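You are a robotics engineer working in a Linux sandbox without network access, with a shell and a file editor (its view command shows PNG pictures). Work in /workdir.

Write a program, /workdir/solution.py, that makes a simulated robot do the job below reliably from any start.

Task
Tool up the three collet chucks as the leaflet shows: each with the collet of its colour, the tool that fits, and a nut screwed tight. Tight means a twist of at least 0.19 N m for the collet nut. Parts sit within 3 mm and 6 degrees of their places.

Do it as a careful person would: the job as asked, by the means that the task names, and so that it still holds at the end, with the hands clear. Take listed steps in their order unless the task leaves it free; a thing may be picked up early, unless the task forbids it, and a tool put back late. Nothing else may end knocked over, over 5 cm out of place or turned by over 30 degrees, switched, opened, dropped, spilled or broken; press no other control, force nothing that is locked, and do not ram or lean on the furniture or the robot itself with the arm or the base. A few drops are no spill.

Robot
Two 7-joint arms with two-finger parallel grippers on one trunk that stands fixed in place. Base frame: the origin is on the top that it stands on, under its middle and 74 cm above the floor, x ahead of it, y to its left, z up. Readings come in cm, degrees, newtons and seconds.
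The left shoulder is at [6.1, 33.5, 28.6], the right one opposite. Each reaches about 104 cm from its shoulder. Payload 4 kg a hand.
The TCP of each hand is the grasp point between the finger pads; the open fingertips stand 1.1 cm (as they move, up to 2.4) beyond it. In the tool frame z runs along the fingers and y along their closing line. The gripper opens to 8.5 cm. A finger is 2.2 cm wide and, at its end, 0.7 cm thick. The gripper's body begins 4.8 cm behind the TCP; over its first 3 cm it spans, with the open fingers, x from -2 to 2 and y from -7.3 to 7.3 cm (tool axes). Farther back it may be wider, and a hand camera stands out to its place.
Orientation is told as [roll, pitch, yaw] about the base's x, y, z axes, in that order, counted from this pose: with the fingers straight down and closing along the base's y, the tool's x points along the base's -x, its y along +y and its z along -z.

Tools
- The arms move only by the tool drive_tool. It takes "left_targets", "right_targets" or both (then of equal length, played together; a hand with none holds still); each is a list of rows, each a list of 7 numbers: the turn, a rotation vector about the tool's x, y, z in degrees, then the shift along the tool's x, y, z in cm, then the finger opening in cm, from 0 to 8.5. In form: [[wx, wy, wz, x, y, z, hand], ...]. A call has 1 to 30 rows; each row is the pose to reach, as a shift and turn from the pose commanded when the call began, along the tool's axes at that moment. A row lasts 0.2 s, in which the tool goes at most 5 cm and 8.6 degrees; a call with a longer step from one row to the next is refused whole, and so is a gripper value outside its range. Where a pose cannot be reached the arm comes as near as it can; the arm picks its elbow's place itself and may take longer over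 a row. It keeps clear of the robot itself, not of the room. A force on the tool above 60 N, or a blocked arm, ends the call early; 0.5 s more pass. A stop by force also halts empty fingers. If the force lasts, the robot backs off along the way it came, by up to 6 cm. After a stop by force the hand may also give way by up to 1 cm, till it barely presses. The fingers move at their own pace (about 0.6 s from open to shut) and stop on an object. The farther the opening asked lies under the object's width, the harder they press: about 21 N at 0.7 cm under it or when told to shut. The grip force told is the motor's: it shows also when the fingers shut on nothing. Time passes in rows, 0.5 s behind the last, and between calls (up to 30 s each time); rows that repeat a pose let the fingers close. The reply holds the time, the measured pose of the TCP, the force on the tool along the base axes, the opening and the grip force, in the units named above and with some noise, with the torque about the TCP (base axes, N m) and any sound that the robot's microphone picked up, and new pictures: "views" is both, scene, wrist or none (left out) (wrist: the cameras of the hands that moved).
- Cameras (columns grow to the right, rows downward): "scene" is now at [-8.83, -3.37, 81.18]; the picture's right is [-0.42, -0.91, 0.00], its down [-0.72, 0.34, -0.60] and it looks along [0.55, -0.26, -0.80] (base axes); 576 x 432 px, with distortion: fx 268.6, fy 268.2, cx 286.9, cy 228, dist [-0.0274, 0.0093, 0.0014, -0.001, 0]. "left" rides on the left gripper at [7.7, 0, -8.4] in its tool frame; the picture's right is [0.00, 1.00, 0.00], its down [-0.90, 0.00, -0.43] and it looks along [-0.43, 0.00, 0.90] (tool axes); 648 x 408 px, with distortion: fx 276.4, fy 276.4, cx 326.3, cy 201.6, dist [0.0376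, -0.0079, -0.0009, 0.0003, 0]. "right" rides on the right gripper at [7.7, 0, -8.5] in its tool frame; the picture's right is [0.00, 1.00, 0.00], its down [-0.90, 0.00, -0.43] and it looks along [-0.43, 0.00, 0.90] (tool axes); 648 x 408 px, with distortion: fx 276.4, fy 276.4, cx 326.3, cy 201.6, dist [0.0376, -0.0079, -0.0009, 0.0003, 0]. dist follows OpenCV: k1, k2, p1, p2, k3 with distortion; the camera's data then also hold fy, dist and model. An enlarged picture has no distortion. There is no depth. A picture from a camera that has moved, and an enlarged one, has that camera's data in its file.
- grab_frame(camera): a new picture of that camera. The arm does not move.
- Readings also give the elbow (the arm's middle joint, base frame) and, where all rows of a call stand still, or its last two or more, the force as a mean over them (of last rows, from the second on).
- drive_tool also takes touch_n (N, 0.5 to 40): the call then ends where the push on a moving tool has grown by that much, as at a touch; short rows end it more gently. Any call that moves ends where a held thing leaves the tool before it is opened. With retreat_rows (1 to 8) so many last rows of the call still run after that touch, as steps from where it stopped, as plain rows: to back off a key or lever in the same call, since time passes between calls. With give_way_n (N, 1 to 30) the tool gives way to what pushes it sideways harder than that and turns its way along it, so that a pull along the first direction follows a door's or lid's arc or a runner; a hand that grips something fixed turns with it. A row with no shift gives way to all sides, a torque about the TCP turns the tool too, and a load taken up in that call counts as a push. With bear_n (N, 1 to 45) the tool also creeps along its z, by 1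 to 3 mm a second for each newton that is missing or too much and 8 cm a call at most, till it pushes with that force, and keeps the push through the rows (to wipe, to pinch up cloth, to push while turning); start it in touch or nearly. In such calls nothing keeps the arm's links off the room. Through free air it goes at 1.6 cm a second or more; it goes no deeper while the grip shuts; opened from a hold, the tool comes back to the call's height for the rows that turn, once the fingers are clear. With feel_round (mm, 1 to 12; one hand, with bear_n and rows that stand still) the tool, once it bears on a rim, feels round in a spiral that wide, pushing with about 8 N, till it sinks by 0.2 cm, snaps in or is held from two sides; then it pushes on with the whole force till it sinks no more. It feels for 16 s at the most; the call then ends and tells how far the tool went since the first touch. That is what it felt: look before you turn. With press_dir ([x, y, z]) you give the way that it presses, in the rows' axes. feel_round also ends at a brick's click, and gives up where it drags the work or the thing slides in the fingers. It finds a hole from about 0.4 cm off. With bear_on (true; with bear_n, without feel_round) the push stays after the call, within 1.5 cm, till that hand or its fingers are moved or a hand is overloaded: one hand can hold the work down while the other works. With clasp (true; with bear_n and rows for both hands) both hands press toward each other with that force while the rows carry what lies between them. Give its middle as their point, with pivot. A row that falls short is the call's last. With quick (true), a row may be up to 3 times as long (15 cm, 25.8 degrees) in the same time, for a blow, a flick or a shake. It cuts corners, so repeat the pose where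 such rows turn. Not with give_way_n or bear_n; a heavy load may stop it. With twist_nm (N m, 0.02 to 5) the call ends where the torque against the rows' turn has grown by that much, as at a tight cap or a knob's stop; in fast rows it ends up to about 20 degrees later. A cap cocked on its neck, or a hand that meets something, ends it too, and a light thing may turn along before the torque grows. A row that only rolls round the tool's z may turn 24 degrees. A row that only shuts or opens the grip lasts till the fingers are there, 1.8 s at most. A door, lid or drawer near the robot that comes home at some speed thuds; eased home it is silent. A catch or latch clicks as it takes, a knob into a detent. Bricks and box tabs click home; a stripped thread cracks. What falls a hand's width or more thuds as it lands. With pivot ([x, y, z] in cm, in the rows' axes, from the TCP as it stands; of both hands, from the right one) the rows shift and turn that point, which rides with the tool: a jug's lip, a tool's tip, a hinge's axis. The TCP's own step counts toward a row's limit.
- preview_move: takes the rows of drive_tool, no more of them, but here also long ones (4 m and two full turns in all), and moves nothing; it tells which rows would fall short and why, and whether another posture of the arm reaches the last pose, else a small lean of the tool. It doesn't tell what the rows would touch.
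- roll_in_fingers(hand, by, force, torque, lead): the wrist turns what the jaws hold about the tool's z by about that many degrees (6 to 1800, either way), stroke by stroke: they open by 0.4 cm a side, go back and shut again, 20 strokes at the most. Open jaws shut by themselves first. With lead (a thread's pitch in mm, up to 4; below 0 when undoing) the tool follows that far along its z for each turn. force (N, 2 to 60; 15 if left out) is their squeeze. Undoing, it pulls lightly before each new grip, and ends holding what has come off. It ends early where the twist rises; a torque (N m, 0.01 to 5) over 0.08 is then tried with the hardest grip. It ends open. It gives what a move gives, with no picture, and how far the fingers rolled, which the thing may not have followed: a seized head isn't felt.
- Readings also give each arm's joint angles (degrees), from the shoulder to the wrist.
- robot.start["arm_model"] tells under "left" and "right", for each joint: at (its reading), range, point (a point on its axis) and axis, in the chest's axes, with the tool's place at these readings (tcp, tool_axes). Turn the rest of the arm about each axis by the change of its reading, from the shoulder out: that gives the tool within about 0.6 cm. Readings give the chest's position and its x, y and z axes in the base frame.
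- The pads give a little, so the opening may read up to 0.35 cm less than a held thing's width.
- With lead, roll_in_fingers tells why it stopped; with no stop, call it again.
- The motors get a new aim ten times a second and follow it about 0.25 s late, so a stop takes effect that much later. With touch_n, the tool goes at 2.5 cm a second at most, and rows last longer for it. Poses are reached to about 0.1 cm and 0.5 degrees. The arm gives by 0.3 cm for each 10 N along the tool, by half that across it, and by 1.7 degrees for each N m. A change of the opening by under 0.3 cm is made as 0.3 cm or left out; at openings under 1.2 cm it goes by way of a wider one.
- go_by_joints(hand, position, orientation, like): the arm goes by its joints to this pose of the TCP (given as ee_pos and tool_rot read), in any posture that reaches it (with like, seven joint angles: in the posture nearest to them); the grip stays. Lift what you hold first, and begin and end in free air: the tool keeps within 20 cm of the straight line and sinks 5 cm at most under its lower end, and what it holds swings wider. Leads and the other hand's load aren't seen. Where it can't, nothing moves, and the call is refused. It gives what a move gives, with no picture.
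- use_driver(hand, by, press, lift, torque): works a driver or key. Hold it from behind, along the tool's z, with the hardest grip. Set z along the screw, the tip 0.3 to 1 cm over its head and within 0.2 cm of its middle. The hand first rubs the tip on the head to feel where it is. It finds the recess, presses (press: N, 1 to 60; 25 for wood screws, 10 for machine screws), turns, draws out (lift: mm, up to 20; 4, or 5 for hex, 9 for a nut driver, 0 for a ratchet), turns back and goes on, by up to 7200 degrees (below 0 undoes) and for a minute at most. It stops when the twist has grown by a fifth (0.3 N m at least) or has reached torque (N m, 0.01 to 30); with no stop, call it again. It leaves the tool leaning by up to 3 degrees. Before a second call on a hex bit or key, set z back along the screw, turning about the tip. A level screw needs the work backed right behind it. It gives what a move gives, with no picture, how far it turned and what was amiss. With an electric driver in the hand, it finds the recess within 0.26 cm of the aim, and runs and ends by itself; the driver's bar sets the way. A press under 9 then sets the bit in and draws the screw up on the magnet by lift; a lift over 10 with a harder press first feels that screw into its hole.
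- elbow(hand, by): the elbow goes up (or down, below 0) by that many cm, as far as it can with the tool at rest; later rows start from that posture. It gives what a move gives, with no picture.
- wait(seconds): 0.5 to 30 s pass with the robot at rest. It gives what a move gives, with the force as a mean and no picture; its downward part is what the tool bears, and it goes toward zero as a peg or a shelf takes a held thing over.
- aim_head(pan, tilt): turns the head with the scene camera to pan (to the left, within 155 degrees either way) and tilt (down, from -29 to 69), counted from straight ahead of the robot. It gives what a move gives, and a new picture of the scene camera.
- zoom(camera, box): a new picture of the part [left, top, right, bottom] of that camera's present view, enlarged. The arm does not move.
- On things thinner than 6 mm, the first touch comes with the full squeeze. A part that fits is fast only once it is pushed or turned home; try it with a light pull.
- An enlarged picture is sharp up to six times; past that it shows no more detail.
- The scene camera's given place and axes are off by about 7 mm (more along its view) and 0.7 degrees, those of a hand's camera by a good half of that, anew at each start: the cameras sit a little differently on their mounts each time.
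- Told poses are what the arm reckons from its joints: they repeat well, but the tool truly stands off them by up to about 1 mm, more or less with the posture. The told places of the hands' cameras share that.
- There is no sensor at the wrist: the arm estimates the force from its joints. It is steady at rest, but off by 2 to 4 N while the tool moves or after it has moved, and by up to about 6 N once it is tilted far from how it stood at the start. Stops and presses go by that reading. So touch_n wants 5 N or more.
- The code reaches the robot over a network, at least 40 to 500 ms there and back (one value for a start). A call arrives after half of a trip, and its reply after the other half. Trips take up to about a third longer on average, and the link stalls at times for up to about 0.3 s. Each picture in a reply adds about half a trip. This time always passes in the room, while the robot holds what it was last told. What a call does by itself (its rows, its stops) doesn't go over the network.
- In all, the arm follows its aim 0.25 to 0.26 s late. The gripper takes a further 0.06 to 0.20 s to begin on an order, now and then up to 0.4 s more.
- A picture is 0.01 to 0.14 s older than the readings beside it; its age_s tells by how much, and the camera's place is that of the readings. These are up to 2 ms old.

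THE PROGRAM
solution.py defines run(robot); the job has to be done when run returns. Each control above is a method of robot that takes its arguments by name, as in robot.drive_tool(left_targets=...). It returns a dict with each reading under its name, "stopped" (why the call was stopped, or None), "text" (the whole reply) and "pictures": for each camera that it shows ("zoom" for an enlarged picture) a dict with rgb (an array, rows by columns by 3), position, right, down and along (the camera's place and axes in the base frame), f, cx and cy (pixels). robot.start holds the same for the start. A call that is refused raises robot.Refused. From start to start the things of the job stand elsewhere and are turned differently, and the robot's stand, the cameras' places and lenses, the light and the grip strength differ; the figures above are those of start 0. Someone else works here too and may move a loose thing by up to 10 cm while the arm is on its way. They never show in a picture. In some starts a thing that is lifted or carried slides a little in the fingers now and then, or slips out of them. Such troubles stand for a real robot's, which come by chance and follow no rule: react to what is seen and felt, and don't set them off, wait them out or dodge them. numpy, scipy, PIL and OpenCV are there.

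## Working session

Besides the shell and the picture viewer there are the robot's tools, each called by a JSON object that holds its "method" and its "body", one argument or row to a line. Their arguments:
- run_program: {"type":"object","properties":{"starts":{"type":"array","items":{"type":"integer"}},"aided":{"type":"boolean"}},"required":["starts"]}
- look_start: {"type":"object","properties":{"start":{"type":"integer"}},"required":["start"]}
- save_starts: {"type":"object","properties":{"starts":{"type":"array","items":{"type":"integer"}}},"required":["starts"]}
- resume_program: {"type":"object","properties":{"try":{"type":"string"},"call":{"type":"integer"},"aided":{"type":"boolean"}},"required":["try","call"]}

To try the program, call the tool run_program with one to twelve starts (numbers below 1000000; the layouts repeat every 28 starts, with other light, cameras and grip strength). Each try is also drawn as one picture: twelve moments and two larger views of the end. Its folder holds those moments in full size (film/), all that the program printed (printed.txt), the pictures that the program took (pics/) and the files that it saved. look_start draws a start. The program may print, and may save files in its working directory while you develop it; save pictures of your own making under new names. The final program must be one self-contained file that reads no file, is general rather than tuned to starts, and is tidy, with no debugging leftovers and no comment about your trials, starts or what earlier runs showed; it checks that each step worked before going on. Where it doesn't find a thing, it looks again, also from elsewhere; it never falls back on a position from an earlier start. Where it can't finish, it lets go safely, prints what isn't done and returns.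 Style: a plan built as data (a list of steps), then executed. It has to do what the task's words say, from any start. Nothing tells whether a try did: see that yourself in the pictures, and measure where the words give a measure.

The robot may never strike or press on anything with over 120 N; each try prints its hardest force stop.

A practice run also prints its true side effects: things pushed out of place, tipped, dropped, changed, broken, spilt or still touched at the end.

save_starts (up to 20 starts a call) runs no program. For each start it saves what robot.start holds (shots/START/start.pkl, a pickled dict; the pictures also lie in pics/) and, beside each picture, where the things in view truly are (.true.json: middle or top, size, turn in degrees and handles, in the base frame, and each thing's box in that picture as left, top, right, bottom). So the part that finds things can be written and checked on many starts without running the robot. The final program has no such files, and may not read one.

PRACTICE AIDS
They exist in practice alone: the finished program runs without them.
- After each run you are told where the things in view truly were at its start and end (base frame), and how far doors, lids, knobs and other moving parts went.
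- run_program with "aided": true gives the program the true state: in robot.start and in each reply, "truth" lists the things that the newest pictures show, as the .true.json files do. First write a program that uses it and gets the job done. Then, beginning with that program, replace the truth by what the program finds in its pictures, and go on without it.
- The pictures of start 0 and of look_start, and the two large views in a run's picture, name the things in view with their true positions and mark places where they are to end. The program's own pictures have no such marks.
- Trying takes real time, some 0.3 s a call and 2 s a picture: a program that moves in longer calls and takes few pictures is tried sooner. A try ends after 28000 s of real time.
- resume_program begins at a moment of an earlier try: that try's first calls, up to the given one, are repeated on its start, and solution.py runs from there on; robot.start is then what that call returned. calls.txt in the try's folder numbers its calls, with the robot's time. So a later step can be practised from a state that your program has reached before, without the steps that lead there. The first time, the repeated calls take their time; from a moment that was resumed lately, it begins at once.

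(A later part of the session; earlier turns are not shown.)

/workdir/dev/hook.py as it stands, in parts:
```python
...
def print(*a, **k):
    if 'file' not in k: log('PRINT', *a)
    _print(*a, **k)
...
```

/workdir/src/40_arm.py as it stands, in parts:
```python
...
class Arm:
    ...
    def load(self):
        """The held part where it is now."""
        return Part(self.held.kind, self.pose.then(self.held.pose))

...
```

```bash
cd /workdir && sed -n 300,570p src/50_job.py; cat src/60_plan.py
```

```text
                    seek()
        if not self.loose(kind):
            raise Trouble(f"no {kind.name} was found")
        return self.loose(kind)

    # --------------------------------------------------------------------------- taking a part

    def floor_under(self, part):
        """What the fingertips have to stay above when they take this part."""
        if any(norm((part.middle - chuck.place)[:2]) < 1.5 for chuck in self.world.chucks):
            return part.kind.floor
        return max(part.points[:, 2].min() - 0.1, self.world.surface(part.middle))

    def placings(self, arm, held, chuck, solids):
        """Stations from which the held part goes straight down into the chuck, as far as the fingers allow."""
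        kind = held.kind
        goals = hand_poses(held, [chuck.at(kind.rest + 0.05)], 0)
        short = max(kind.floor + 0.25 - lowest_fingertip(goals, kind.grip_width).min(), 0)
        costs = 2 * short + 1.5 * slant(-goals.axis) ** 2
        return stations(arm, goals.shifted(short * UP), costs, chuck.top + 2.5 - kind.rest - short,
                        hand_spheres(kind.grip_width + WIDER), solids)

    def restings(self, arm, held, solids):
        """Stations at which the held part is set down on a free spot of the bench, upright if that can be."""
        kind, cells = held.kind, self.world.cells(3, margin=-10).reshape(-1, 3)
        room = solids.distances(cells + UP)[:, 1:].min(1)
        cells = cells[np.argsort(np.abs(norm(cells - arm.chain.shoulder) - 58) - 4 * np.minimum(room, 12))[:3]]
        for lean in [0] * kind.stands + [kind.lying]:
            foot = -np.min(rings(*kind.profile, count=4) @ turn_about(LEFT, lean)[2])
            goals = hand_poses(held, cells + (foot + 0.05) * UP, lean)
            short = np.maximum(0.25 - lowest_fingertip(goals, kind.grip_width), 0)
            costs = np.where(short < 1, 3 * short + 1.5 * slant(-goals.axis) ** 2, np.inf)
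            options = stations(arm, goals.shifted(short[:, None] * UP), costs, 4,
                               hand_spheres(kind.grip_width + WIDER), solids)
            if options:
                return options
        return []

    def plan_take(self, parts, onward):
        """One of the parts and the stations for taking it with a grasp that serves onward too; or None."""
        lowest, best, solids = np.inf, None, {arm: self.obstacles(arm) for arm in self.arms}
        for tilt, part, arm in product(TILTS, parts, self.arms):
            for yaws in heading(part.pose.axis) + np.array([[0], [np.pi]]) if part.lies else [YAWS]:
                goals, costs = grasps(part, yaws, tilt, self.floor_under(part))
                costs = costs + 2.5 * abs(tilt) * (not part.lies) + 0.4 * arm.parked
                if costs.min() + 1.5 > lowest:
                    continue
                takes = stations(arm, goals, costs, HOVER, hand_spheres(part.kind.grip_width + WIDER), solids[arm])
                if takes and takes[0].cost < lowest:
                    puts = onward(arm, Part(part.kind, takes[0].goal.undone().then(part.pose)), solids[arm])
                    if puts and takes[0].cost + puts[0].cost < lowest:
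                        lowest, best = takes[0].cost + puts[0].cost, (part, takes)
        return best

    def look_again(self, arm, part):
        """Measure a loose part from above it. If it isn't there, it is forgotten and sought around."""
        view = self.rig.zoom(arm.side, part.points, 2.2)
        solids = self.hiders(arm.side, without=[part])
        if self.floor_under(part) > BLOCK_SIZE[2] + 1:
            place = min((chuck.place for chuck in self.world.chucks), key=lambda place: norm(place - part.middle))
            sure, seen = sitting(view, part.kind, place, solids)
        else:
            sure, seen = settle(view, part.kind, part.pose, solids, 1.6)
            if sure < 0.85 or part.lies:
                others = [recognise(view, part.kind, seen.mark, self.world, solids, fallen) for fallen in (False, True)]
                sure, seen = surest([Guess(sure + 0.04, seen)] + others)
        if sure > SURE - 0.1:
            part.pose = seen.pose
            return True
        self.forget(arm, part)
        return False

    def forget(self, arm, part):
        self.world.loose.remove(part)
        self.disproved.append(part)
        self.last_seen = part.middle
        self.scan(arm.side, [self.rig.look(arm.side)])

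    def take(self, kind, chuck):
        """Pick up a loose part of this kind, if possible as the chuck needs it; returns the arm that holds it."""
        for _ in range(6):
            parts = self.locate(kind)
            plan = (self.plan_take(parts, lambda arm, held, solids: self.placings(arm, held, chuck, solids))
                    or self.plan_take(parts, self.restings))
            if not plan:
                self.disproved += parts
                self.world.loose = [part for part in self.world.loose if part not in parts]
                raise Trouble(f"the {kind.name} is out of reach")
            part, options = plan
            station = self.travel(options, kind.grip_width + WIDER)
            arm, planned = station.arm, part.pose
            if not self.look_again(arm, part):
                continue
            change = Pose(part.pose.place, turn_between(planned.axis, part.pose.axis) @ planned.rot)
            goal = change.then(planned.undone().then(station.goal))
            if (norm(goal.place - station.goal.place) > 1.2 or planned.axis @ part.pose.axis < np.cos(5 * DEG)
                    or descent_gaps(goal[None], HOVER, arm.spheres, self.obstacles(arm)).min() < TOUCH_GAP / 2):
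                continue
            arm.glide(goal.shifted(HOVER * UP))
            gripped = arm.glide(goal, TOUCH_N, step=0.5) and self.grip(arm, part)
            self.last_seen = part.middle
            arm.rise(HOVER)
            if gripped:
                return arm
        raise Trouble(f"the {kind.name} could not be taken")

    def grip(self, arm, part):
        """With the open fingers round a part: see that it is still there, centre them on it and shut them."""
        kind, view = part.kind, self.rig.zoom(arm.side, part.points, 1.2)
        sure, seen = settle(view, kind, part.pose, self.hiders(arm.side, without=[part]), 0.6)
        if sure < 0.3:
            return False
        shift = (seen.mark - part.mark) * [1, 1, 0] * (sure > SURE)
        if norm(shift) > 0.15:
            arm.glide(arm.pose.shifted(shift), TOUCH_N, step=0.2)
        arm.fingers(0)
        if abs(arm.width - kind.grip_width + 0.1) > 0.4:
            arm.fingers(kind.grip_width + WIDER)
            return False
        pose = arm.pose.undone().then(part.pose.shifted(shift))
        rot, grip = turn_about(LEFT, np.arctan2(pose.axis[0], pose.axis[2])), [0, 0, kind.grip_height]
        arm.held = Part(kind, Pose(pose.to_world(grip) * [1, 0, 1] - rot @ grip, rot))
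        self.world.loose.remove(part)
        return True

    # ---------------------------------------------------------------------- putting it in a chuck

    def measure_held(self, arm, view):
        """Measure how the part sits in the fingers."""
        sure, part = in_fingers(view, arm.load, arm.pose, Solids(self.world.hulls()))
        if sure > 0.3:
            arm.held = Part(part.kind, arm.pose.undone().then(part.pose))

    def align(self, arm, chuck, height):
        """Bring the held part upright onto the chuck's axis, with its foot at that height."""
        for _ in range(6):
            view = self.rig.zoom(arm.side, np.vstack([arm.load.points, chuck.place + FLANGE.points]), 0.8)
            self.measure_held(arm, view)
            pose, place = arm.load.pose, self.find_chuck(arm.side, view, chuck, 0.6)
            place = chuck.place if place is None else place
            straight = slant(pose.axis) < 1.2 * DEG
            wanted = Pose(np.append(place[:2], height), pose.rot if straight else turn_between(pose.axis, UP) @ pose.rot)
            off = wanted.place - pose.place
            if straight and norm(off[:2]) < arm.held.kind.play and abs(off[2]) < 0.3:
                return
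            goal = wanted.then(arm.held.pose.undone())
            if slant(pose.axis) > 8 * DEG:
                self.travel(self.placings(arm, arm.held, chuck, self.obstacles(arm)))
            else:
                arm.glide(goal, step=0.4)

    def insert(self, arm, chuck):
        kind = arm.held.kind
        options = self.placings(arm, arm.held, chuck, self.obstacles(arm))
        if not options:
            raise Trouble(f"the {kind.name} has to be set down and taken in another way")
        self.travel(options)
        for attempt in range(4):
            self.align(arm, chuck, chuck.top + 0.6)
            depth = min(arm.load.pose.place[2] - kind.rest - 0.05,
                        lowest_fingertip(arm.pose, kind.grip_width) - kind.floor - 0.2)
            goal = arm.pose.shifted(-depth * UP)
            arm.glide(goal, TOUCH_N, step=0.2)
            allowed = 0.25 if kind is NUT else 0.4 * depth
            if attempt and kind in TOOLS.values() and arm.pose.place[2] - goal.place[2] > allowed:
                arm.feel_down(TOUCH_N, 4)
            if arm.pose.place[2] - goal.place[2] < allowed:
                return self.release(arm)
            arm.glide(goal.shifted(depth * UP), step=0.5)
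        raise Trouble(f"the {kind.name} does not go into the {chuck.colour} chuck")

    def release(self, arm):
        part, arm.held = arm.load, None
        self.last_seen = part.middle
        arm.fingers(part.kind.grip_width + WIDER)
        arm.rise(HOVER - 2)
        return part

    def put(self, colour, kind):
        """Put a part into the chuck of that colour and see that it sits there."""
        chuck = self.chuck(colour)
        arm = self.take(kind, chuck)
        self.insert(arm, chuck)
        part = self.inspect(arm.side, chuck, [kind])
        if part is None:
            raise Trouble(f"the {kind.name} did not stay in the {colour} chuck")
        high = part.pose.place[2] - kind.rest
        if high > 0.3:
            self.world.loose.append(part)
            raise Trouble(f"the {kind.name} sits {high:.1f} cm high in the {colour} chuck")
        chuck.parts.append(Part(kind, Pose(chuck.at(kind.rest))))

    # ------------------------------------------------------------------------------- screwing

    def screwings(self, arm, chuck):
        """Stations over a nut, dearer where the elbow's swing with the strokes brings it near something."""
        solids, spheres = self.obstacles(arm), hand_spheres(NUT.grip_width + WIDER)
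        for station in stations(arm, *grasps(chuck.parts[-1], YAWS, 0, NUT.floor), HOVER, spheres, solids):
            postures, gaps = np.tile(station.posture, (2, 1)), []
            for angle in np.arange(0, 100, 10) * DEG:
                rolled = station.goal.then(Pose(np.zeros((2, 3)), turn_about(UP, [angle, -angle])))
                postures = arm.chain.follow(postures, rolled)[0]
                gaps.append(arm.chain.link_gaps(postures, spheres, solids).min(0))
            yield station._replace(cost=station.cost + 0.3 * np.sum(np.maximum(10 - np.min(gaps, 0), 0))
                                   + abs(station.posture[6]))

    def screw(self, colour):
        """Screw the nut down till the twist is reached, and see that it is down."""
        chuck = self.chuck(colour)
        if chuck.parts[-1].kind is not NUT:
            self.put(colour, NUT)
        options = cheapest(station for arm in self.arms for station in self.screwings(arm, chuck))
        station = self.travel(options, NUT.grip_width + WIDER)
        arm = station.arm
        place = self.find_chuck(arm.side, self.rig.zoom(arm.side, chuck.place + FLANGE.points, 1.5), chuck, 0.6)
        goal = station.goal if place is None else station.goal.shifted(place - chuck.place)
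        arm.glide(goal.shifted(HOVER * UP))
        if not arm.glide(goal, TOUCH_N, step=0.5):
            arm.rise(HOVER)
            raise Trouble(f"the fingers met something over the {colour} chuck")
        arm.glide(goal)
        for _ in range(4):
            stopped = self.rig.call("roll_in_fingers", hand=arm.side, by=1800, force=20, torque=TIGHTEN_NM,
                                    lead=THREAD_LEAD_MM)["stopped"]
            if stopped:
                break
        arm.fingers(NUT.grip_width + WIDER)
        arm.rise(HOVER - 2)
        nut = self.inspect(arm.side, chuck, [NUT])
        if nut is None or nut.pose.place[2] > NUT.rest - 0.2 and not stopped:
            chuck.parts.pop()
            self.world.loose += [nut] * bool(nut)
            raise Trouble(f"the nut has not caught the thread of the {colour} chuck")
        chuck.parts[-1] = Part(NUT, Pose(chuck.at(nut.pose.place[2])))
        if "twist" not in str(stopped) or nut.pose.place[2] > NUT_SEAT + 0.3:
            raise Trouble(f"the nut of the {colour} chuck is not down and tight")

    # ------------------------------------------------------------------------------- recovering

    def set_down(self, arm):
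        """Set the held part down on a free spot, or else on what is right under it."""
        try:
            arm.glide(self.travel(self.restings(arm, arm.held, self.obstacles(arm))).goal, TOUCH_N, step=0.4)
        except Slipped:
            raise
        except Trouble:
            for _ in range(8):
                if not arm.glide(arm.pose.shifted(-8 * UP), TOUCH_N, step=0.5):
                    break
        self.world.loose.append(self.release(arm))

    def recover(self):
        """Leave the hands empty after something went wrong."""
        for arm in self.arms:
            try:
                if arm.held:
                    self.set_down(arm)
            except Trouble as trouble:
                print(f"emptying the {arm.side} hand: {trouble}")
            if not arm.parked:
                self.last_seen = arm.pose.place


# --------------------------------------------------------------------------------- the plan

# A step is left out if an earlier step of one of the groups that it needs could not be done.
Step = namedtuple("Step", "text group needs action arguments")


def bench_step(text, action, *arguments):
    return Step(text, "bench", {"bench"}, action, arguments)


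def chuck_step(text, action, colour, *arguments):
    return Step(text, colour, {"bench", colour}, action, (colour, *arguments))


PLAN = [
    bench_step("map the bench", Job.map_bench),
    *(bench_step(f"calibrate the {side} camera", Job.calibrate, side) for side in ("left", "right")),
    bench_step("find the parts", Job.survey),
    *(chuck_step(f"put the {kinds[colour].name} into the {colour} chuck", Job.put, colour, kinds[colour])
      for kinds in (COLLETS, TOOLS) for colour in COLLETS),
    *(step for colour in COLLETS for step in (
        chuck_step(f"set a nut on the {colour} chuck", Job.put, colour, NUT),
        chuck_step(f"screw the nut of the {colour} chuck tight", Job.screw, colour))),
    Step("take the hands away", "end", set(), Job.park, ()),
]
TRIES = 5


def carry_out(job, step):
    for _ in range(TRIES):
        try:
            step.action(job, *step.arguments)
            return True
        except Trouble as trouble:
            print(f"{step.text}: {trouble}")
            job.recover()
    return False


def run(robot):
    job, undone = Job(robot), []
    for step in PLAN:
        if any(earlier.group in step.needs for earlier in undone) or not carry_out(job, step):
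            undone.append(step)
    print("Not done: " + "; ".join(step.text for step in undone) if undone else "All three chucks are tooled up.")
```

```bash
cd /workdir && cat dev/hook.py dev/build.sh dev/v.sh dev/t1.py dev/t7.py dev/t10.py dev/t11.py dev/mont.py; ls runs | tail -30; df -h /workdir | tail -1
```

```text
# ===== development hook =====
import pickle, time, traceback, os
np.set_printoptions(precision=2, suppress=True, linewidth=200)
_log = open('log.txt', 'w'); _S = {'n': 0, 'pic': 0, 'truth': [], 'job': None}
def log(*a): print('[%d %.0fs]' % (_S['n'], _S['job'].rig.reading['t'] if _S['job'] else 0), *a, file=_log, flush=True)
_call = Rig.call
def _c(self, control, **k):
    _S['n'] += 1
    try: r = _call(self, control, **k)
    except Trouble as t: _S['n'] -= 1; log('REFUSED', t, {a: np.round(b, 0) if a != 'hand' else b for a, b in k.items() if a in ('hand', 'position', 'orientation', 'like')}); raise
    if r.get('truth') is not None: _S['truth'] = r['truth']
    if r.get('pictures'): _S['last'] = list(r['pictures'].values())[0]
    side = k.get('hand') or next((s for s in ('left', 'right') if s + '_targets' in k), None)
    ex = [x for x in r['text'].split('\n') if not x.startswith(('left_', 'right_', 'chest', 'head pan', 't:', 'right joints allow', 'left joints allow', 'stopped: None'))]
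    if side:
        log('  ', control[:5], side[0], r[side + '_ee_pos'], r[side + '_tool_rot'], 'w', r[side + '_gripper_width'], 'F', r[side + '_force'], 'T', r[side + '_ft_torque'][2], 'q', np.round(r[side + '_joint angles']).astype(int), ex or '')
    for arm in self.arms:
        if arm.held and side and _S['truth']:
            t = tru(arm.held.kind, arm.load.middle)
            if t: log('  INHAND', t['name'], 'true-believed', arm.pose.rot.T @ (t['centre'] - arm.load.middle), 'dz %.2f' % (t['centre'][2] - arm.load.middle[2]), 'tilt', t['tilt'], 'vs %.0f' % (slant(arm.load.pose.axis) / DEG))
    return r
_gl = Arm.glide
def _g(self, goal, *a, **k):
    p0 = self.pose; r = _gl(self, goal, *a, **k)
    if r: log('  GL', self.side[0], goal.place - p0.place, self.pose.place - goal.place, turn_vector(self.pose.rot @ goal.rot.T) / DEG)
    return r
Arm.glide = _g
Rig.call = _c
def tru(kind, near):
    m = [t for t in _S['truth'] if t['name'].endswith(kind.name)]
    return min(m, key=lambda t: norm(np.array(t['centre']) - near)) if m else None
def vs(part):
    t = tru(part.kind, part.middle)
    return '%s %s sl%.1f' % (part.kind.name, part.middle, slant(part.pose.axis) / DEG) + (' ERR %s tilt %s' % (part.middle - t['centre'], t['tilt']) if t else '')
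def overlay(tag, view, items, keep=None):
    im = np.ascontiguousarray(view.rgb[..., ::-1].astype(np.uint8))
    for outs, pose in items:
        for o in outs:
            for p in trace(view, o, pose, Solids([BENCH_TOP]), 50)[1]: cv2.circle(im, tuple(int(x * 16) for x in p), 12, (255, 0, 255), -1, cv2.LINE_AA, 4)
    cv2.imwrite('o%03d_%s.jpg' % (_S['n'], tag), im)
    if KEEP: pickle.dump(dict(pic=_S['last'], items=[(p.place, p.rot) for _, p in items], truth=_S['truth'], errs=_S['job'].rig.mount_errors, read={k: v for k, v in _S['job'].rig.reading.items() if k not in ('pictures', 'text', 'arm_model')}, keep=keep), open('k%03d_%s.pkl' % (_S['n'], tag), 'wb'))
_zoom = Rig.zoom
def _z(self, *a):
    _S['view'] = _zoom(self, *a); return _S['view']
Rig.zoom = _z
def after(name, f):
    g = getattr(Job, name)
    def w(self, *a, **k):
        t0 = time.process_time(); r = g(self, *a, **k); _S['cpu'] = time.process_time() - t0; f(self, r, *a, **k); return r
    w.__name__ = name; setattr(Job, name, w)
    for i, s in enumerate(PLAN):
        if s.action is g: PLAN[i] = s._replace(action=w)
after('calibrate', lambda j, r, side: log('CAL', side, {k: np.append(v[:3], v[3:] / DEG) for k, v in j.rig.mount_errors.items()}, 'block', j.world.block.place, heading(j.world.block.rot[:, 0]) / DEG, [c.colour for c in j.world.chucks], 'leaflet', j.world.leaflet.to_world([0, LEAFLET_DEPTH / 2, 0]), 'wall', j.world.wall(), len(j.sightings)))
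after('survey', lambda j, r: log('SURVEY', [(p.kind.name, p.middle.round(1).tolist(), round(slant(p.pose.axis) / DEG)) for p in j.world.loose], 'missing', [k.name for k in j.missing()]))
after('plan_take', lambda j, r, *a: r and log('PLAN', vs(r[0]), r[1][0].arm.side, 'cost %.1f tilt %.0f cpu %.1f' % (r[1][0].cost, slant(-r[1][0].goal.axis) / DEG, _S['cpu'])))
after('travel', lambda j, r, *a: log('AT cost %.1f cpu %.1f' % (r.cost, _S['cpu'])))
def _la(j, r, arm, part): log('LOOK', r, vs(part), 'sure %.2f' % _S.get('sure', 0)); overlay('look', _S['view'], [(part.kind.outlines, part.pose)], part.kind.name)
after('look_again', _la)
def _mh(j, r, arm, view, *a):
    p = Part(arm.held.kind, arm.pose.then(arm.held.pose)); log('HELD', vs(p), 'in hand', arm.held.pose.place, arm.held.pose.axis, 'sure %.2f' % _S.get('sure', 0)); overlay('held', view, [(p.kind.outlines, p.pose)], p.kind.name)
after('measure_held', _mh)
after('find_chuck', lambda j, r, cam, view, chuck, reach: log('CHUCK', cam, chuck.colour, r))
def _in(j, r, cam, chuck, kinds): log('INSPECT', cam, chuck.colour, r and vs(r), 'sure %.2f' % _S.get('sure', 0)); overlay('insp', _S['view'], [(r.kind.outlines, r.pose)] if r else [], (r.kind if r else kinds[0]).name)
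after('inspect', _in)
def _gr(j, r, arm, part): log('GRIP', r, vs(part), 'sure %.2f' % _S.get('sure', 0), arm.held and arm.held.pose.place); overlay('grip', _S['view'], [(part.kind.outlines, part.pose)], part.kind.name)
after('grip', _gr)
after('scan', lambda j, r, cam, views: log('SCAN', cam, [vs(p) for p in j.world.loose if cam != 'scene' or _S['n'] > 40][-2:], 'missing', [k.name for k in j.missing()], 'cpu %.1f' % _S['cpu']))
def _sure(name):
    g = globals()[name]
    def w(*a, **k):
        r = g(*a, **k); _S['sure'] = r.sure; return r
    globals()[name] = w
for _n in ('surest', 'settle'): _sure(_n)
_init = Job.__init__
def _i(self, robot): _init(self, robot); _S['job'] = self
Job.__init__ = _i
_carry = carry_out
def carry_out(job, step):
    i = [s.text for s in PLAN].index(step.text)
    log('STEP', i, step.text)
    if i > LAST: return True
    ok = _carry(job, step)
    if EXTRA and i == LAST: EXTRA(job)
    return ok
_print = print
def print(*a, **k):
    if 'file' not in k: log('PRINT', *a)
    _print(*a, **k)
_run = run
def run(robot):
    t0 = time.process_time()
    try: _run(robot)
    except Exception: log(traceback.format_exc()); _print(traceback.format_exc()[-900:])
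    log('END cpu %.0f' % (time.process_time() - t0))
KEEP, LAST, EXTRA = False, 99, None
#!/bin/bash
# usage: build.sh final | build.sh [python lines appended after the hook]
cd /workdir
if [ "$1" = final ]; then cat src/*.py > solution.py; else cat src/*.py dev/hook.py > solution.py; echo "$1" >> solution.py; fi
python3 -m py_compile solution.py && wc -l solution.py
#!/bin/bash
# v.sh run from to [all]
awk -v a=$2 -v b=$3 '{n=substr($1,2)+0} n>=a && n<=b' runs/$1/log.txt | grep -v -E "INHAND|  GL |CHUCK" | ( [ -z "$4" ] && grep -v ']    ' || cat ) | sed -E 's/ T \S+ q / q /; s/ +/ /g; s/\[ /[/g; s/ \]/]/g' | cut -c1-${W:-170}
import glob,pickle,json,time,sys
for f in sorted(glob.glob('src/*.py')): exec(compile(open(f).read(),f,'exec'))
np.set_printoptions(precision=2,suppress=True,linewidth=160)
L=lambda f: pickle.load(open(f,'rb'))
NONE=Solids([BENCH_TOP])
def draw(view,outlines,pose,im=None,col=(0,0,255),solids=NONE):
    if im is None: im=np.ascontiguousarray(view.rgb[...,::-1].astype(np.uint8))
    for o in outlines:
        for p in trace(view,o,pose,solids)[1]: cv2.circle(im,tuple(int(x*16) for x in p),10,col,-1,cv2.LINE_AA,4)
    return im
exec(open('dev/t1.py').read())
from scipy.sparse import lil_matrix
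def m_collet(p,mark):
    cap=rings((p['rc'],p['z0']),(p['rc'],p['z1']),(p['rt'],3.4)); cone=rings((p['rf'],0),(p['R'],p['za']),(p['R'],p['zb']),(p['rc'],p['z0']))
    return [Outline(cap,mark),Outline(cone,'any',(cap,))]
def m_nut(p,mark): return [Outline(rings((p['Rf'],0),(p['R'],p['za']),(p['R'],p['z1']),(p['Rt'],2.0)),'dark'),Outline(rings((p['rh'],2.0)),'any')]
def m_tool(p,mark):
    h=rings((p['r0'],p['z0']),(p['R'],p['z1']),(p['R'],p['z2']),(p['rt'],p['zt'])); s=rings((p['rs']-p['ch'],0),(p['rs'],p['ch']),(p['rs'],4.6))
    if 'rn' in p:
        n1=rings((p['rn'],6.0),(p['rn'],p['zn'])); n2=rings((p['rp'],p['zn']),(p['rp'],7.0))
        return [Outline(h,mark,(n1,n2)),Outline(s,'any',(h,)),Outline(n1,'any',(n2,)),Outline(n2,'any')]
    return [Outline(h,mark),Outline(s,'any',(h,))]
M={'collet':(m_collet,dict(rc=.94,z0=3.0,z1=3.3,rt=.87,rf=.85,R=1.23,za=2.6,zb=2.75)),
 'nut':(m_nut,dict(Rf=2.0,za=.2,R=2.05,z1=1.85,Rt=1.95,rh=1.1)),
 'grinding point':(m_tool,dict(r0=.68,z0=4.5,z1=4.6,R=.75,z2=6.2,rt=.3,zt=7,rs=.3,ch=.04)),
 'deburring brush':(m_tool,dict(r0=.45,z0=4.35,z1=4.6,R=.75,z2=6.0,rt=.66,zt=7,rs=.4,ch=.04)),
 'edge finder':(m_tool,dict(r0=.62,z0=4.4,z1=4.5,R=.7,z2=5.9,rt=.62,zt=6,rs=.5,ch=.04,rn=.5,zn=6.45,rp=.2))}
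def load(name,pat):
    out=[]
    for f in sorted(glob.glob(pat)):
        d=L(f)
        if not d['items'] or not d['keep'].endswith(name): continue
        r=d['read']; cp=np.array(d['pic']['position']); side=min(('left','right'),key=lambda s:norm(np.array(r[s+'_ee_pos'])-cp))
        v=View(d['pic'],d['errs'][side]); pose=Pose(*d['items'][0]); kind=next(k for k in KINDS if k.name==d['keep'])
        t=[t for t in d['truth'] if t['name'].endswith(d['keep'])]
        mid=Part(kind,pose).middle
        if not t: continue
        t=min(t,key=lambda t:norm(np.array(t['centre'])-mid))
        if norm(np.array(t['centre'])-mid)>0.7: continue
        if 'insp' in f: pose=Pose(np.append(pose.place[:2],t['centre'][2]-kind.length/2))
        hand=Pose(np.array(r[side+'_ee_pos']),Rotation.from_euler('xyz',np.array(r[side+'_tool_rot'])*DEG).as_matrix()@FINGERS_DOWN)
        w=r[side+'_gripper_width']; hs=[BENCH_TOP]+([] if 'held' in f else [hull_of_spheres(placed(g,hand)) for g in finger_spheres(w)])
        if kind in TOOLS.values() and 'held' not in f: hs.append(np.array([[0,0,1,-(pose.place[2]+(1.8 if 'look' in f else 4.1))]]))
        if 'collet' in name and 'insp' in f: hs.append(np.array([[0,0,1,-9.5]]))
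        out.append(dict(f=f,v=v,pose=pose,kind=kind,solids=Solids(hs),hand=hand,t=t))
    return out
if __name__=='__main__':
  for name in sys.argv[1:]:
    make,p0=M[name]; keys=list(p0); D=load(name,'runs/013_*/k*.pkl')
    D=[d for i,d in enumerate(D) if 'held' not in d['f'] or i%3==0]
    x=np.zeros(len(keys)+5*len(D))
    def unpack(x):
        p={k:p0[k]+x[i] for i,k in enumerate(keys)}; q=x[len(keys):].reshape(-1,5)
        return p,[Pose(d['pose'].place+u[:3],turn([u[3],u[4],0])@d['pose'].rot) for d,u in zip(D,q)],q
    for it in range(4):
        p,poses,_=unpack(x); E=[]
        for d,pose in zip(D,poses):
            e=[]
            for o in make(p,d['kind'].mark):
                _,px,n=trace(d['v'],o,pose,d['solids'],60); off,s=find_edges(d['v'],o.cue,px,n,max(3,(0.12 if it<2 else .06)*d['v'].pixels_per_cm(pose.place)))
                e.append((px+off[:,None]*n)[s>0.2])
            E.append(e)
        def res(x,split=False):
            p,poses,q=unpack(x); R=[x[:len(keys)]/0.05]; outs=make(p,'x')
            for d,pose,e,u in zip(D,poses,E,q):
                r=[u/[1,1,.04,.004,.004]]
                for o,pts in zip(outs,e):
                    _,c,n=d['v'].silhouette(pose.to_world(o.points)); g=np.max(np.sum((pts[:,None]-c)*n,-1),1)/2 if len(pts) else np.zeros(0)
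                    r.append(g/(1+g*g*2)**.35)
                R.append(np.concatenate(r))
            return R if split else np.concatenate(R)
        R=res(x,True); S=lil_matrix((sum(map(len,R)),len(x))); S[:,:len(keys)]=1; a=len(R[0])
        for i,r in enumerate(R[1:]): S[a:a+len(r),len(keys)+5*i:len(keys)+5*i+5]=1; a+=len(r)
        x=least_squares(lambda y:res(y-1),x+1,jac_sparsity=S,diff_step=1e-3,max_nfev=12,x_scale='jac').x-1
    p,poses,q=unpack(x); print(name,len(D),{k:round(v,3) for k,v in p.items()},'rms',res(x).std().round(2),'dz',q[:,2].mean().round(3),q[:,2].std().round(3))
exec(open('dev/t7.py').read().split("if __name__")[0])
import os
def marks(v,kind,pose,solids=NONE):
    im=np.ascontiguousarray(np.clip(v.rgb[...,::-1]*1.3,0,255).astype(np.uint8))
    for o in kind.outlines:
        _,px,n=trace(v,o,pose,solids); off,s=find_edges(v,o.cue,px,n,max(4,.1*v.pixels_per_cm(pose.place)))
        for p,nn,a,b in zip(px,n,off,s):
            ok=b>0.155 and abs(a)<1.8
            cv2.circle(im,tuple(int(x*16) for x in p),14,(0,255,255) if ok else (0,0,255) if b>0.155 else (255,0,0),-1,cv2.LINE_AA,4)
    return im
if __name__=='__main__':
  out=[]
  for name,idx in (('collet',(0,9,16,22)),('grinding point',(0,7)),('deburring brush',(3,)),('nut',(0,7))):
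    D=load(name,'runs/013_*/k*held.pkl')
    for i in idx:
        d=D[i]; s,p=in_fingers(d['v'],Part(d['kind'],d['pose']),d['hand'],NONE)
        n='/tmp/%s%d_%.2f.png'%(name[:3],i,s); cv2.imwrite(n,marks(d['v'],d['kind'],p.pose)[100:,170:478]); out.append(n)
  os.system('python3 dev/mont.py /tmp/m.png 3 460 '+' '.join(out))
exec(open('dev/t1.py').read())
rng=np.random.default_rng(0)
for sw in (0,0.5,-0.7,1.4,2.5):
    held=Part(NUT,Pose(np.array([.3,0,2.]),turn_about(LEFT,np.pi+sw)))
    for lean in (0,1.4):
        g=hand_poses(held,np.array([[50.,0,3]]),lean); p=g.then(held.pose); print(sw,lean,slant(p.axis).min().round(2),slant(p.axis).max().round(2),np.ptp(p.place,axis=0),end=' | ')
    print()
print([(k.name,k.radius,k.length,len(k.profile),round(k.lying/DEG)) for k in KINDS])
# seated checks on saved pictures
for f in sorted(glob.glob('runs/013_*/k*insp.pkl')):
    d=L(f); r=d['read']; cp=np.array(d['pic']['position']); side=min(('left','right'),key=lambda s:norm(np.array(r[s+'_ee_pos'])-cp))
    v=View(d['pic'],d['errs'][side]); kind=next(k for k in KINDS if k.name==d['keep']); ee=np.array(r[side+'_ee_pos'])
    t=min((t for t in d['truth'] if t['name'].endswith(d['keep'])),key=lambda t:norm(np.array(t['centre'])-ee))
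    pose=slide(v,[FLANGE],Pose(np.append(t['centre'][:2],6.4)),level_shifts(.6,.1),NONE)[1]; pose=fit(v,[FLANGE],pose,[1,1,0,0,0,0],NONE)[0]
    S=Solids([BENCH_TOP,hull(pose.place+rings(*NOSE_PROFILE))]+([hull(rings((1,9),(1,10.6))+pose.place*[1,1,0])] if not kind.stands else []))
    s,p=sitting(v,kind,pose.place,S); o=max(sitting(v,k,pose.place,S).sure for k in ([NUT] if kind is not NUT else [TOOLS['red']])+[TOOLS['red']]*(kind in COLLETS.values()))
    print(f[9:-9],kind.name[:8],'%.2f dz %.2f other %.2f'%(s,p.middle[2]-t['centre'][2],o),end=' | ')
import sys,cv2,numpy as np,glob
# usage: mont.py out cols width files...
out,cols,W=sys.argv[1],int(sys.argv[2]),int(sys.argv[3]); fs=sys.argv[4:]
ims=[]
for f in fs:
    im=cv2.imread(f)
    if im is None: continue
    im=cv2.resize(im,(W,int(im.shape[0]*W/im.shape[1])),interpolation=cv2.INTER_AREA if W<im.shape[1] else cv2.INTER_CUBIC)
    cv2.putText(im,f.split('/')[-1][:-4],(4,16),0,0.55,(0,0,255),1,cv2.LINE_AA); ims.append(im)
H=max(i.shape[0] for i in ims)
ims=[np.vstack([i,np.zeros((H-i.shape[0],W,3),np.uint8)]) for i in ims]
while len(ims)%cols: ims.append(np.zeros((H,W,3),np.uint8))
cv2.imwrite(out,np.vstack([np.hstack(ims[i:i+cols]) for i in range(0,len(ims),cols)]))
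004_start15
005_start0
006_start0
007_start0
008_start0
009_start0
010_start0
011_start1
011_start11
011_start12
011_start13
011_start15
011_start2
011_start20
011_start23
011_start25
011_start6
011_start7
011_start9
012_start0
012_start20
013_start0
013_start13
013_start20
014_start1
014_start13
014_start15
014_start20
014_start25
014_start9
/dev/vda        252G  3.9G   78G   5% /
```

```bash
cd /workdir && dev/v.sh 014_start15 0 130 | head -60; ls runs/014_start15 | head -30; ls runs/014_start15/pics | head -30; python3 -c "
import json
d=json.load(open('shots/15/pics/000_scene.true.json'))
for t in (d if isinstance(d,list) else d['things']): print(t)
" | cut -c1-250
```

```text
[0 0s] STEP 0 map the bench
[4 8s] STEP 1 calibrate the left camera
[5 15s] AT cost 0.7 cpu 0.0
[7 22s] AT cost 0.6 cpu 0.0
[9 26s] AT cost 0.6 cpu 0.0
[11 32s] AT cost 0.6 cpu 0.0
[12 32s] CAL left {'scene': array([0.05, 0.12, 0.36, -0.15, 0.11, -0.36]), 'right': array([-0., -0., 0., 0., 0., -0.]), 'left': array([0.01, 0.22, -0.03, -0.43, -0.24, 0.
[12 32s] STEP 2 calibrate the right camera
[15 44s] AT cost 0.7 cpu 0.1
[17 49s] AT cost 0.7 cpu 0.0
[19 56s] AT cost 0.7 cpu 0.0
[21 61s] AT cost 0.5 cpu 0.0
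[22 61s] CAL right {'scene': array([0.05, 0.11, 0.35, -0.12, 0.04, -0.66]), 'right': array([-0.17, 0.47, -0.05, 0.28, -0.01, 0.52]), 'left': array([-0.06, 0.25, -0.03, -0
[22 61s] STEP 3 find the parts
[33 67s] SCAN scene [] missing [] cpu 13.1
[33 67s] SURVEY [('green collet', [31.8, 44.7, 1.7], 0), ('red collet', [32.0, 36.4, 1.7], 0), ('yellow collet', [31.0, 13.1, 1.7], 0), ('nut', [22.7, -14.7, 1.0], 0), ('
[33 67s] STEP 4 put the yellow collet into the yellow chuck
[33 67s] PLAN yellow collet [30.96 13.14 1.7] sl0.0 ERR [0.16 0.04 0.] tilt 0 right cost 2.2 tilt 0 cpu 1.4
[35 94s] AT cost 2.2 cpu 0.0
[36 94s] LOOK True yellow collet [30.71 13.03 1.7] sl0.0 ERR [-0.09 -0.07 0.] tilt 0 sure 1.00
[40 104s] GRIP True yellow collet [30.71 13.03 1.7] sl0.0 ERR [-0.09 -0.07 0.] tilt 0 sure 0.90 [0.04 0. 4.23]
[43 111s] AT cost 2.5 cpu 0.0
[44 111s] HELD yellow collet [20.03 16.32 13.7] sl0.5 ERR [-0.07 -0.18 0.] tilt 1 in hand [0.09 0.06 4.2] [-0.01 -0. -1.] sure 0.72
[46 115s] HELD yellow collet [19.97 16.38 11.74] sl0.6 ERR [-0.13 -0.12 0.04] tilt 1 in hand [0.1 0.1 4.16] [-0.01 -0.01 -1.] sure 0.77
[50 125s] INSPECT right yellow yellow collet [19.95 16.39 8.92] sl0.0 ERR [-0.15 -0.11 0.02] tilt 0 sure 0.97
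[50 125s] STEP 5 put the green collet into the green chuck
[50 125s] PLAN green collet [31.77 44.72 1.7] sl0.0 ERR [0.17 0.22 0.] tilt 0 left cost 3.1 tilt 7 cpu 1.2
[54 138s] AT cost 3.1 cpu 0.1
[55 138s] LOOK True green collet [31.65 44.43 1.7] sl0.0 ERR [0.05 -0.07 0.] tilt 0 sure 0.97
[59 148s] GRIP True green collet [31.65 44.43 1.7] sl0.0 ERR [0.05 -0.07 0.] tilt 0 sure 0.88 [0.29 -0. 4.23]
[61 157s] AT cost 2.8 cpu 0.0
[62 157s] HELD green collet [20.02 6.83 13.64] sl0.6 ERR [-0.08 -0.07 0.04] tilt 0 in hand [0.34 -0.03 4.2] [-0.13 -0. -0.99] sure 0.74
[64 160s] HELD green collet [19.97 6.98 11.81] sl0.8 ERR [-0.03 -0.02 0.01] tilt 0 in hand [0.37 -0.03 4.17] [-0.13 -0. -0.99] sure 0.77
[68 170s] INSPECT left green green collet [20. 6.94 9.02] sl0.1 ERR [0. -0.06 0.12] tilt 0 sure 1.00
[68 170s] STEP 6 put the red collet into the red chuck
[68 170s] PLAN red collet [32.04 36.42 1.7] sl0.0 ERR [0.14 0.12 0.] tilt 0 left cost 2.6 tilt 0 cpu 1.3
[69 176s] AT cost 2.6 cpu 0.0
[70 176s] LOOK True red collet [31.9 36.22 1.7] sl0.0 ERR [0. -0.08 0.] tilt 0 sure 1.00
[74 186s] GRIP True red collet [31.9 36.22 1.7] sl0.0 ERR [0. 0.02 0.] tilt 0 sure 0.86 [0.09 -0. 4.21]
[76 195s] AT cost 2.7 cpu 0.1
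[77 195s] HELD red collet [20.02 -2.67 13.67] sl0.2 ERR [0.02 -0.07 0.07] tilt 0 in hand [0.15 -0. 4.18] [-0.01 0. -1.] sure 0.74
[79 198s] HELD red collet [19.95 -2.62 11.73] sl0.4 ERR [-0.05 -0.12 0.03] tilt 0 in hand [0.21 -0.03 4.16] [-0.02 0. -1.] sure 0.74
[83 208s] INSPECT left red red collet [19.99 -2.59 8.99] sl0.0 ERR [-0.01 -0.09 0.09] tilt 0 sure 0.98
[83 208s] STEP 7 put the grinding point into the yellow chuck
[83 208s] PLAN grinding point [26.49 38.81 0.54] sl82.4 ERR [3.49 3.81 -3.36] tilt 0 right cost 5.6 tilt 7 cpu 0.6
[88 223s] AT cost 5.6 cpu 0.1
[91 223s] SCAN right ['edge finder [23.32 41.51 0.54] sl84.0 ERR [0.32 1.01 -3.36] tilt 0', 'deburring brush [26.94 33.08 0.54] sl82.8 ERR [3.94 3.58 -3.36] tilt 0'] miss
[91 223s] LOOK False grinding point [26.49 38.81 0.54] sl82.4 ERR [3.49 3.81 -3.36] tilt 0 sure 0.32
[94 231s] INSPECT scene red None sure 0.00
[95 231s] INSPECT scene green None sure 0.00
[96 231s] INSPECT scene yellow None sure 0.00
[103 231s] SCAN scene ['edge finder [23.32 41.51 0.54] sl84.0 ERR [0.32 1.01 -3.36] tilt 0', 'deburring brush [26.94 33.08 0.54] sl82.8 ERR [3.94 3.58 -3.36] tilt 0'] mis
[103 231s] SURVEY [('nut', [22.7, -14.7, 1.0], 0), ('nut', [10.8, -8.3, 1.0], 0), ('nut', [16.2, -41.2, 1.0], 0), ('edge finder', [23.3, 41.5, 0.5], 84), ('deburring brus
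[105 245s] AT cost 0.4 cpu 0.0
[107 245s] SCAN left ['edge finder [23.32 41.51 0.54] sl84.0 ERR [0.32 1.01 -3.36] tilt 0', 'deburring brush [26.94 33.08 0.54] sl82.8 ERR [3.94 3.58 -3.36] tilt 0'] miss
[109 254s] AT cost 1.1 cpu 0.1
[110 254s] SCAN left ['edge finder [23.32 41.51 0.54] sl84.0 ERR [0.32 1.01 -3.36] tilt 0', 'deburring brush [26.94 33.08 0.54] sl82.8 ERR [3.94 3.58 -3.36] tilt 0'] miss
[113 266s] AT cost 0.7 cpu 0.1
[115 266s] SCAN left ['edge finder [23.32 41.51 0.54] sl84.0 ERR [0.32 1.01 -3.36] tilt 0', 'deburring brush [26.94 33.08 0.54] sl82.8 ERR [3.94 3.58 -3.36] tilt 0'] miss
[117 280s] AT cost 1.8 cpu 4.4
calls.txt
film
film.png
k036_look.pkl
k040_grip.pkl
k044_held.pkl
k046_held.pkl
k050_insp.pkl
k055_look.pkl
k059_grip.pkl
k062_held.pkl
k064_held.pkl
k068_insp.pkl
k070_look.pkl
k074_grip.pkl
k077_held.pkl
k079_held.pkl
k083_insp.pkl
k091_look.pkl
k094_insp.pkl
k095_insp.pkl
k096_insp.pkl
k1045_insp.pkl
k1046_insp.pkl
k1047_insp.pkl
k1064_look.pkl
k1067_insp.pkl
k1068_insp.pkl
k1069_insp.pkl
k1127_insp.pkl
000_left.json
000_left.png
000_right.json
000_right.png
000_scene.json
000_scene.png
004_scene.json
004_scene.png
005_zoom.json
005_zoom.png
008_left.json
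008_left.png
011_left.json
011_left.png
013_left.json
013_left.png
016_left.json
016_left.png
022_right.json
022_right.png
024_right.json
024_right.png
028_right.json
028_right.png
031_right.json
031_right.png
034_zoom.json
034_zoom.png
035_zoom.json
035_zoom.png
{'name': 'yellow collet', 'centre': [30.8, 13.1, 1.7], 'size': [2.5, 2.5, 3.4], 'yaw': 30.0, 'tilt': 0, 'foot_top_z': [0.0, 3.4], 'box': [255, 224, 262, 232]}
{'name': 'grinding point', 'centre': [23.0, 35.0, 3.9], 'size': [1.5, 1.5, 7.0], 'yaw': -90.0, 'tilt': 0, 'foot_top_z': [0.4, 7.4], 'box': [187, 236, 195, 244]}
{'name': 'green collet', 'centre': [31.6, 44.5, 1.7], 'size': [2.5, 2.5, 3.4], 'yaw': 8.0, 'tilt': 0, 'foot_top_z': [0.0, 3.4], 'box': [170, 216, 179, 225]}
{'name': 'deburring brush', 'centre': [23.0, 29.5, 3.9], 'size': [1.5, 1.5, 7.0], 'yaw': -90.0, 'tilt': 0, 'foot_top_z': [0.4, 7.4], 'box': [203, 236, 211, 246]}
{'name': 'red collet', 'centre': [31.9, 36.3, 1.7], 'size': [2.5, 2.5, 3.4], 'yaw': -153.0, 'tilt': 0, 'foot_top_z': [0.0, 3.4], 'box': [193, 217, 200, 225]}
{'name': 'edge finder', 'centre': [23.0, 40.5, 3.9], 'size': [1.4, 1.4, 7.0], 'yaw': -90.0, 'tilt': 0, 'foot_top_z': [0.4, 7.4], 'box': [172, 235, 181, 244]}
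{'name': 'collet nut', 'centre': [10.8, -8.3, 1.0], 'size': [4.2, 4.2, 2.0], 'yaw': 109.0, 'tilt': 0, 'foot_top_z': [0.0, 2.0], 'box': [310, 281, 323, 295]}
{'name': 'collet nut', 'centre': [22.7, -14.7, 1.0], 'size': [4.2, 4.2, 2.0], 'yaw': -156.0, 'tilt': 0, 'foot_top_z': [0.0, 2.0], 'box': [329, 249, 342, 262]}
{'name': 'collet nut', 'centre': [16.2, -41.4, 1.0], 'size': [4.2, 4.2, 2.0], 'yaw': 8.0, 'tilt': 0, 'foot_top_z': [0.0, 2.0], 'box': [407, 272, 419, 281]}
{'name': 'leaflet', 'centre': [54.4, 10.9, 13.3], 'size': [42.0, 19.3, 26.5], 'yaw': -102.0, 'tilt': 0, 'foot_top_z': [0.0, 26.5], 'box': [214, 105, 336, 211]}
```

```bash
cd /workdir && cat dev/t2.py; cat dev/t5.py; ls runs/014_start15/pics | sed -n 30,60p; python3 dev/mont.py /tmp/m.png 2 760 runs/014_start15/pics/004_scene.png runs/014_start15/pics/03[4-6]_zoom.png
```

```text
exec(open('dev/t1.py').read())
ims=[]
for d in sorted(glob.glob('runs/011_*')):
    s=int(d.split('start')[1]); v=View(L(d+'/sc.pkl'),np.zeros(6)); t0=time.time()
    T={t['name']:t for t in json.load(open(f'shots/{s}/pics/000_scene.true.json'))['things']}
    w=World(); b=w.map_fixtures(v); im=None
    for pose,pts in ((b,box_corners(BLOCK_SIZE)),(w.stand,box_corners(STAND_SIZE)),(w.leaflet,LEAFLET_SHAPE)): im=draw(v,[Outline(pts,'plain')],pose,im)
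    ims.append(im[60:400,60:516])
    c=w.leaflet.to_world([0,LEAFLET_DEPTH/2,0])
    print(s,w.bench_size,'%.1fs'%(time.time()-t0),b.place[:2],w.stand.place[:2],'leaf err',(c-T['leaflet']['centre'])[:2],T['leaflet']['yaw'],round(heading(w.leaflet.rot[:,0])/DEG),w.wall())
cv2.imwrite('pics/a.png',np.vstack([np.hstack(ims[i:i+4]) for i in range(0,12,4)]))
exec(open('dev/t1.py').read())
class Fake:
    def __init__(s,st): s.start=st
for d in sorted(glob.glob('runs/011_*')):
    s=int(d.split('start')[1]); sc=L(d+'/sc.pkl'); err=np.zeros(6); v=View(sc,err); t0=time.time()
    T=json.load(open(f'shots/{s}/pics/000_scene.true.json'))['things']
    for c in ('left','right'): T+=json.load(open(f'shots/{s}/pics/000_{c}.true.json'))['things']
    T=list({tuple(t['centre']):t for t in T if t['name']!='leaflet'}.values())
    job=Job(Fake(L(f'shots/{s}/start.pkl'))); job.rig.reading=sc['read']; w=job.world
    b=w.map_fixtures(v); w.chucks=[Chuck('',0) for i in range(3)]; w.place_block(b)
    S=job.hiders('scene'); F=[]
    for f in sorted(glob.glob(d+'/t??.pkl')):
        v=View(L(f),err); F+=[recognise(v,k,sp,w,S,False) for k in KINDS for sp in patches(v,k,w,S)]
    F=[f for f in F if f[0]>.3]
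    out=[];used=[]
    for t in T:
        m=[(su,p) for su,p in F if p.kind.name in t['name'] and norm(p.middle-t['centre'])<3.9]; used+=m
        out.append('%s:%s'%(t['name'][:3],'%.2f%s'%max((su,'' if abs(p.middle[2]-t['centre'][2])<.1 else 'Z') for su,p in m) if m else 'MISS%s'%t['centre'][:2]))
    print(s,'%.1fs'%(time.time()-t0),*out,'FALSE',[(p.kind.name[:4],round(float(su),2),p.middle.round().tolist()) for su,p in F if not any(p is q for _,q in used)][:4])
035_zoom.png
036_zoom.json
036_zoom.png
037_zoom.json
037_zoom.png
038_zoom.json
038_zoom.png
039_zoom.json
039_zoom.png
040_zoom.json
040_zoom.png
042_zoom.json
042_zoom.png
043_zoom.json
043_zoom.png
044_zoom.json
044_zoom.png
048_zoom.json
048_zoom.png
053_zoom.json
053_zoom.png
059_zoom.json
059_zoom.png
062_zoom.json
062_zoom.png
067_zoom.json
067_zoom.png
074_zoom.json
074_zoom.png
078_zoom.json
078_zoom.png
```

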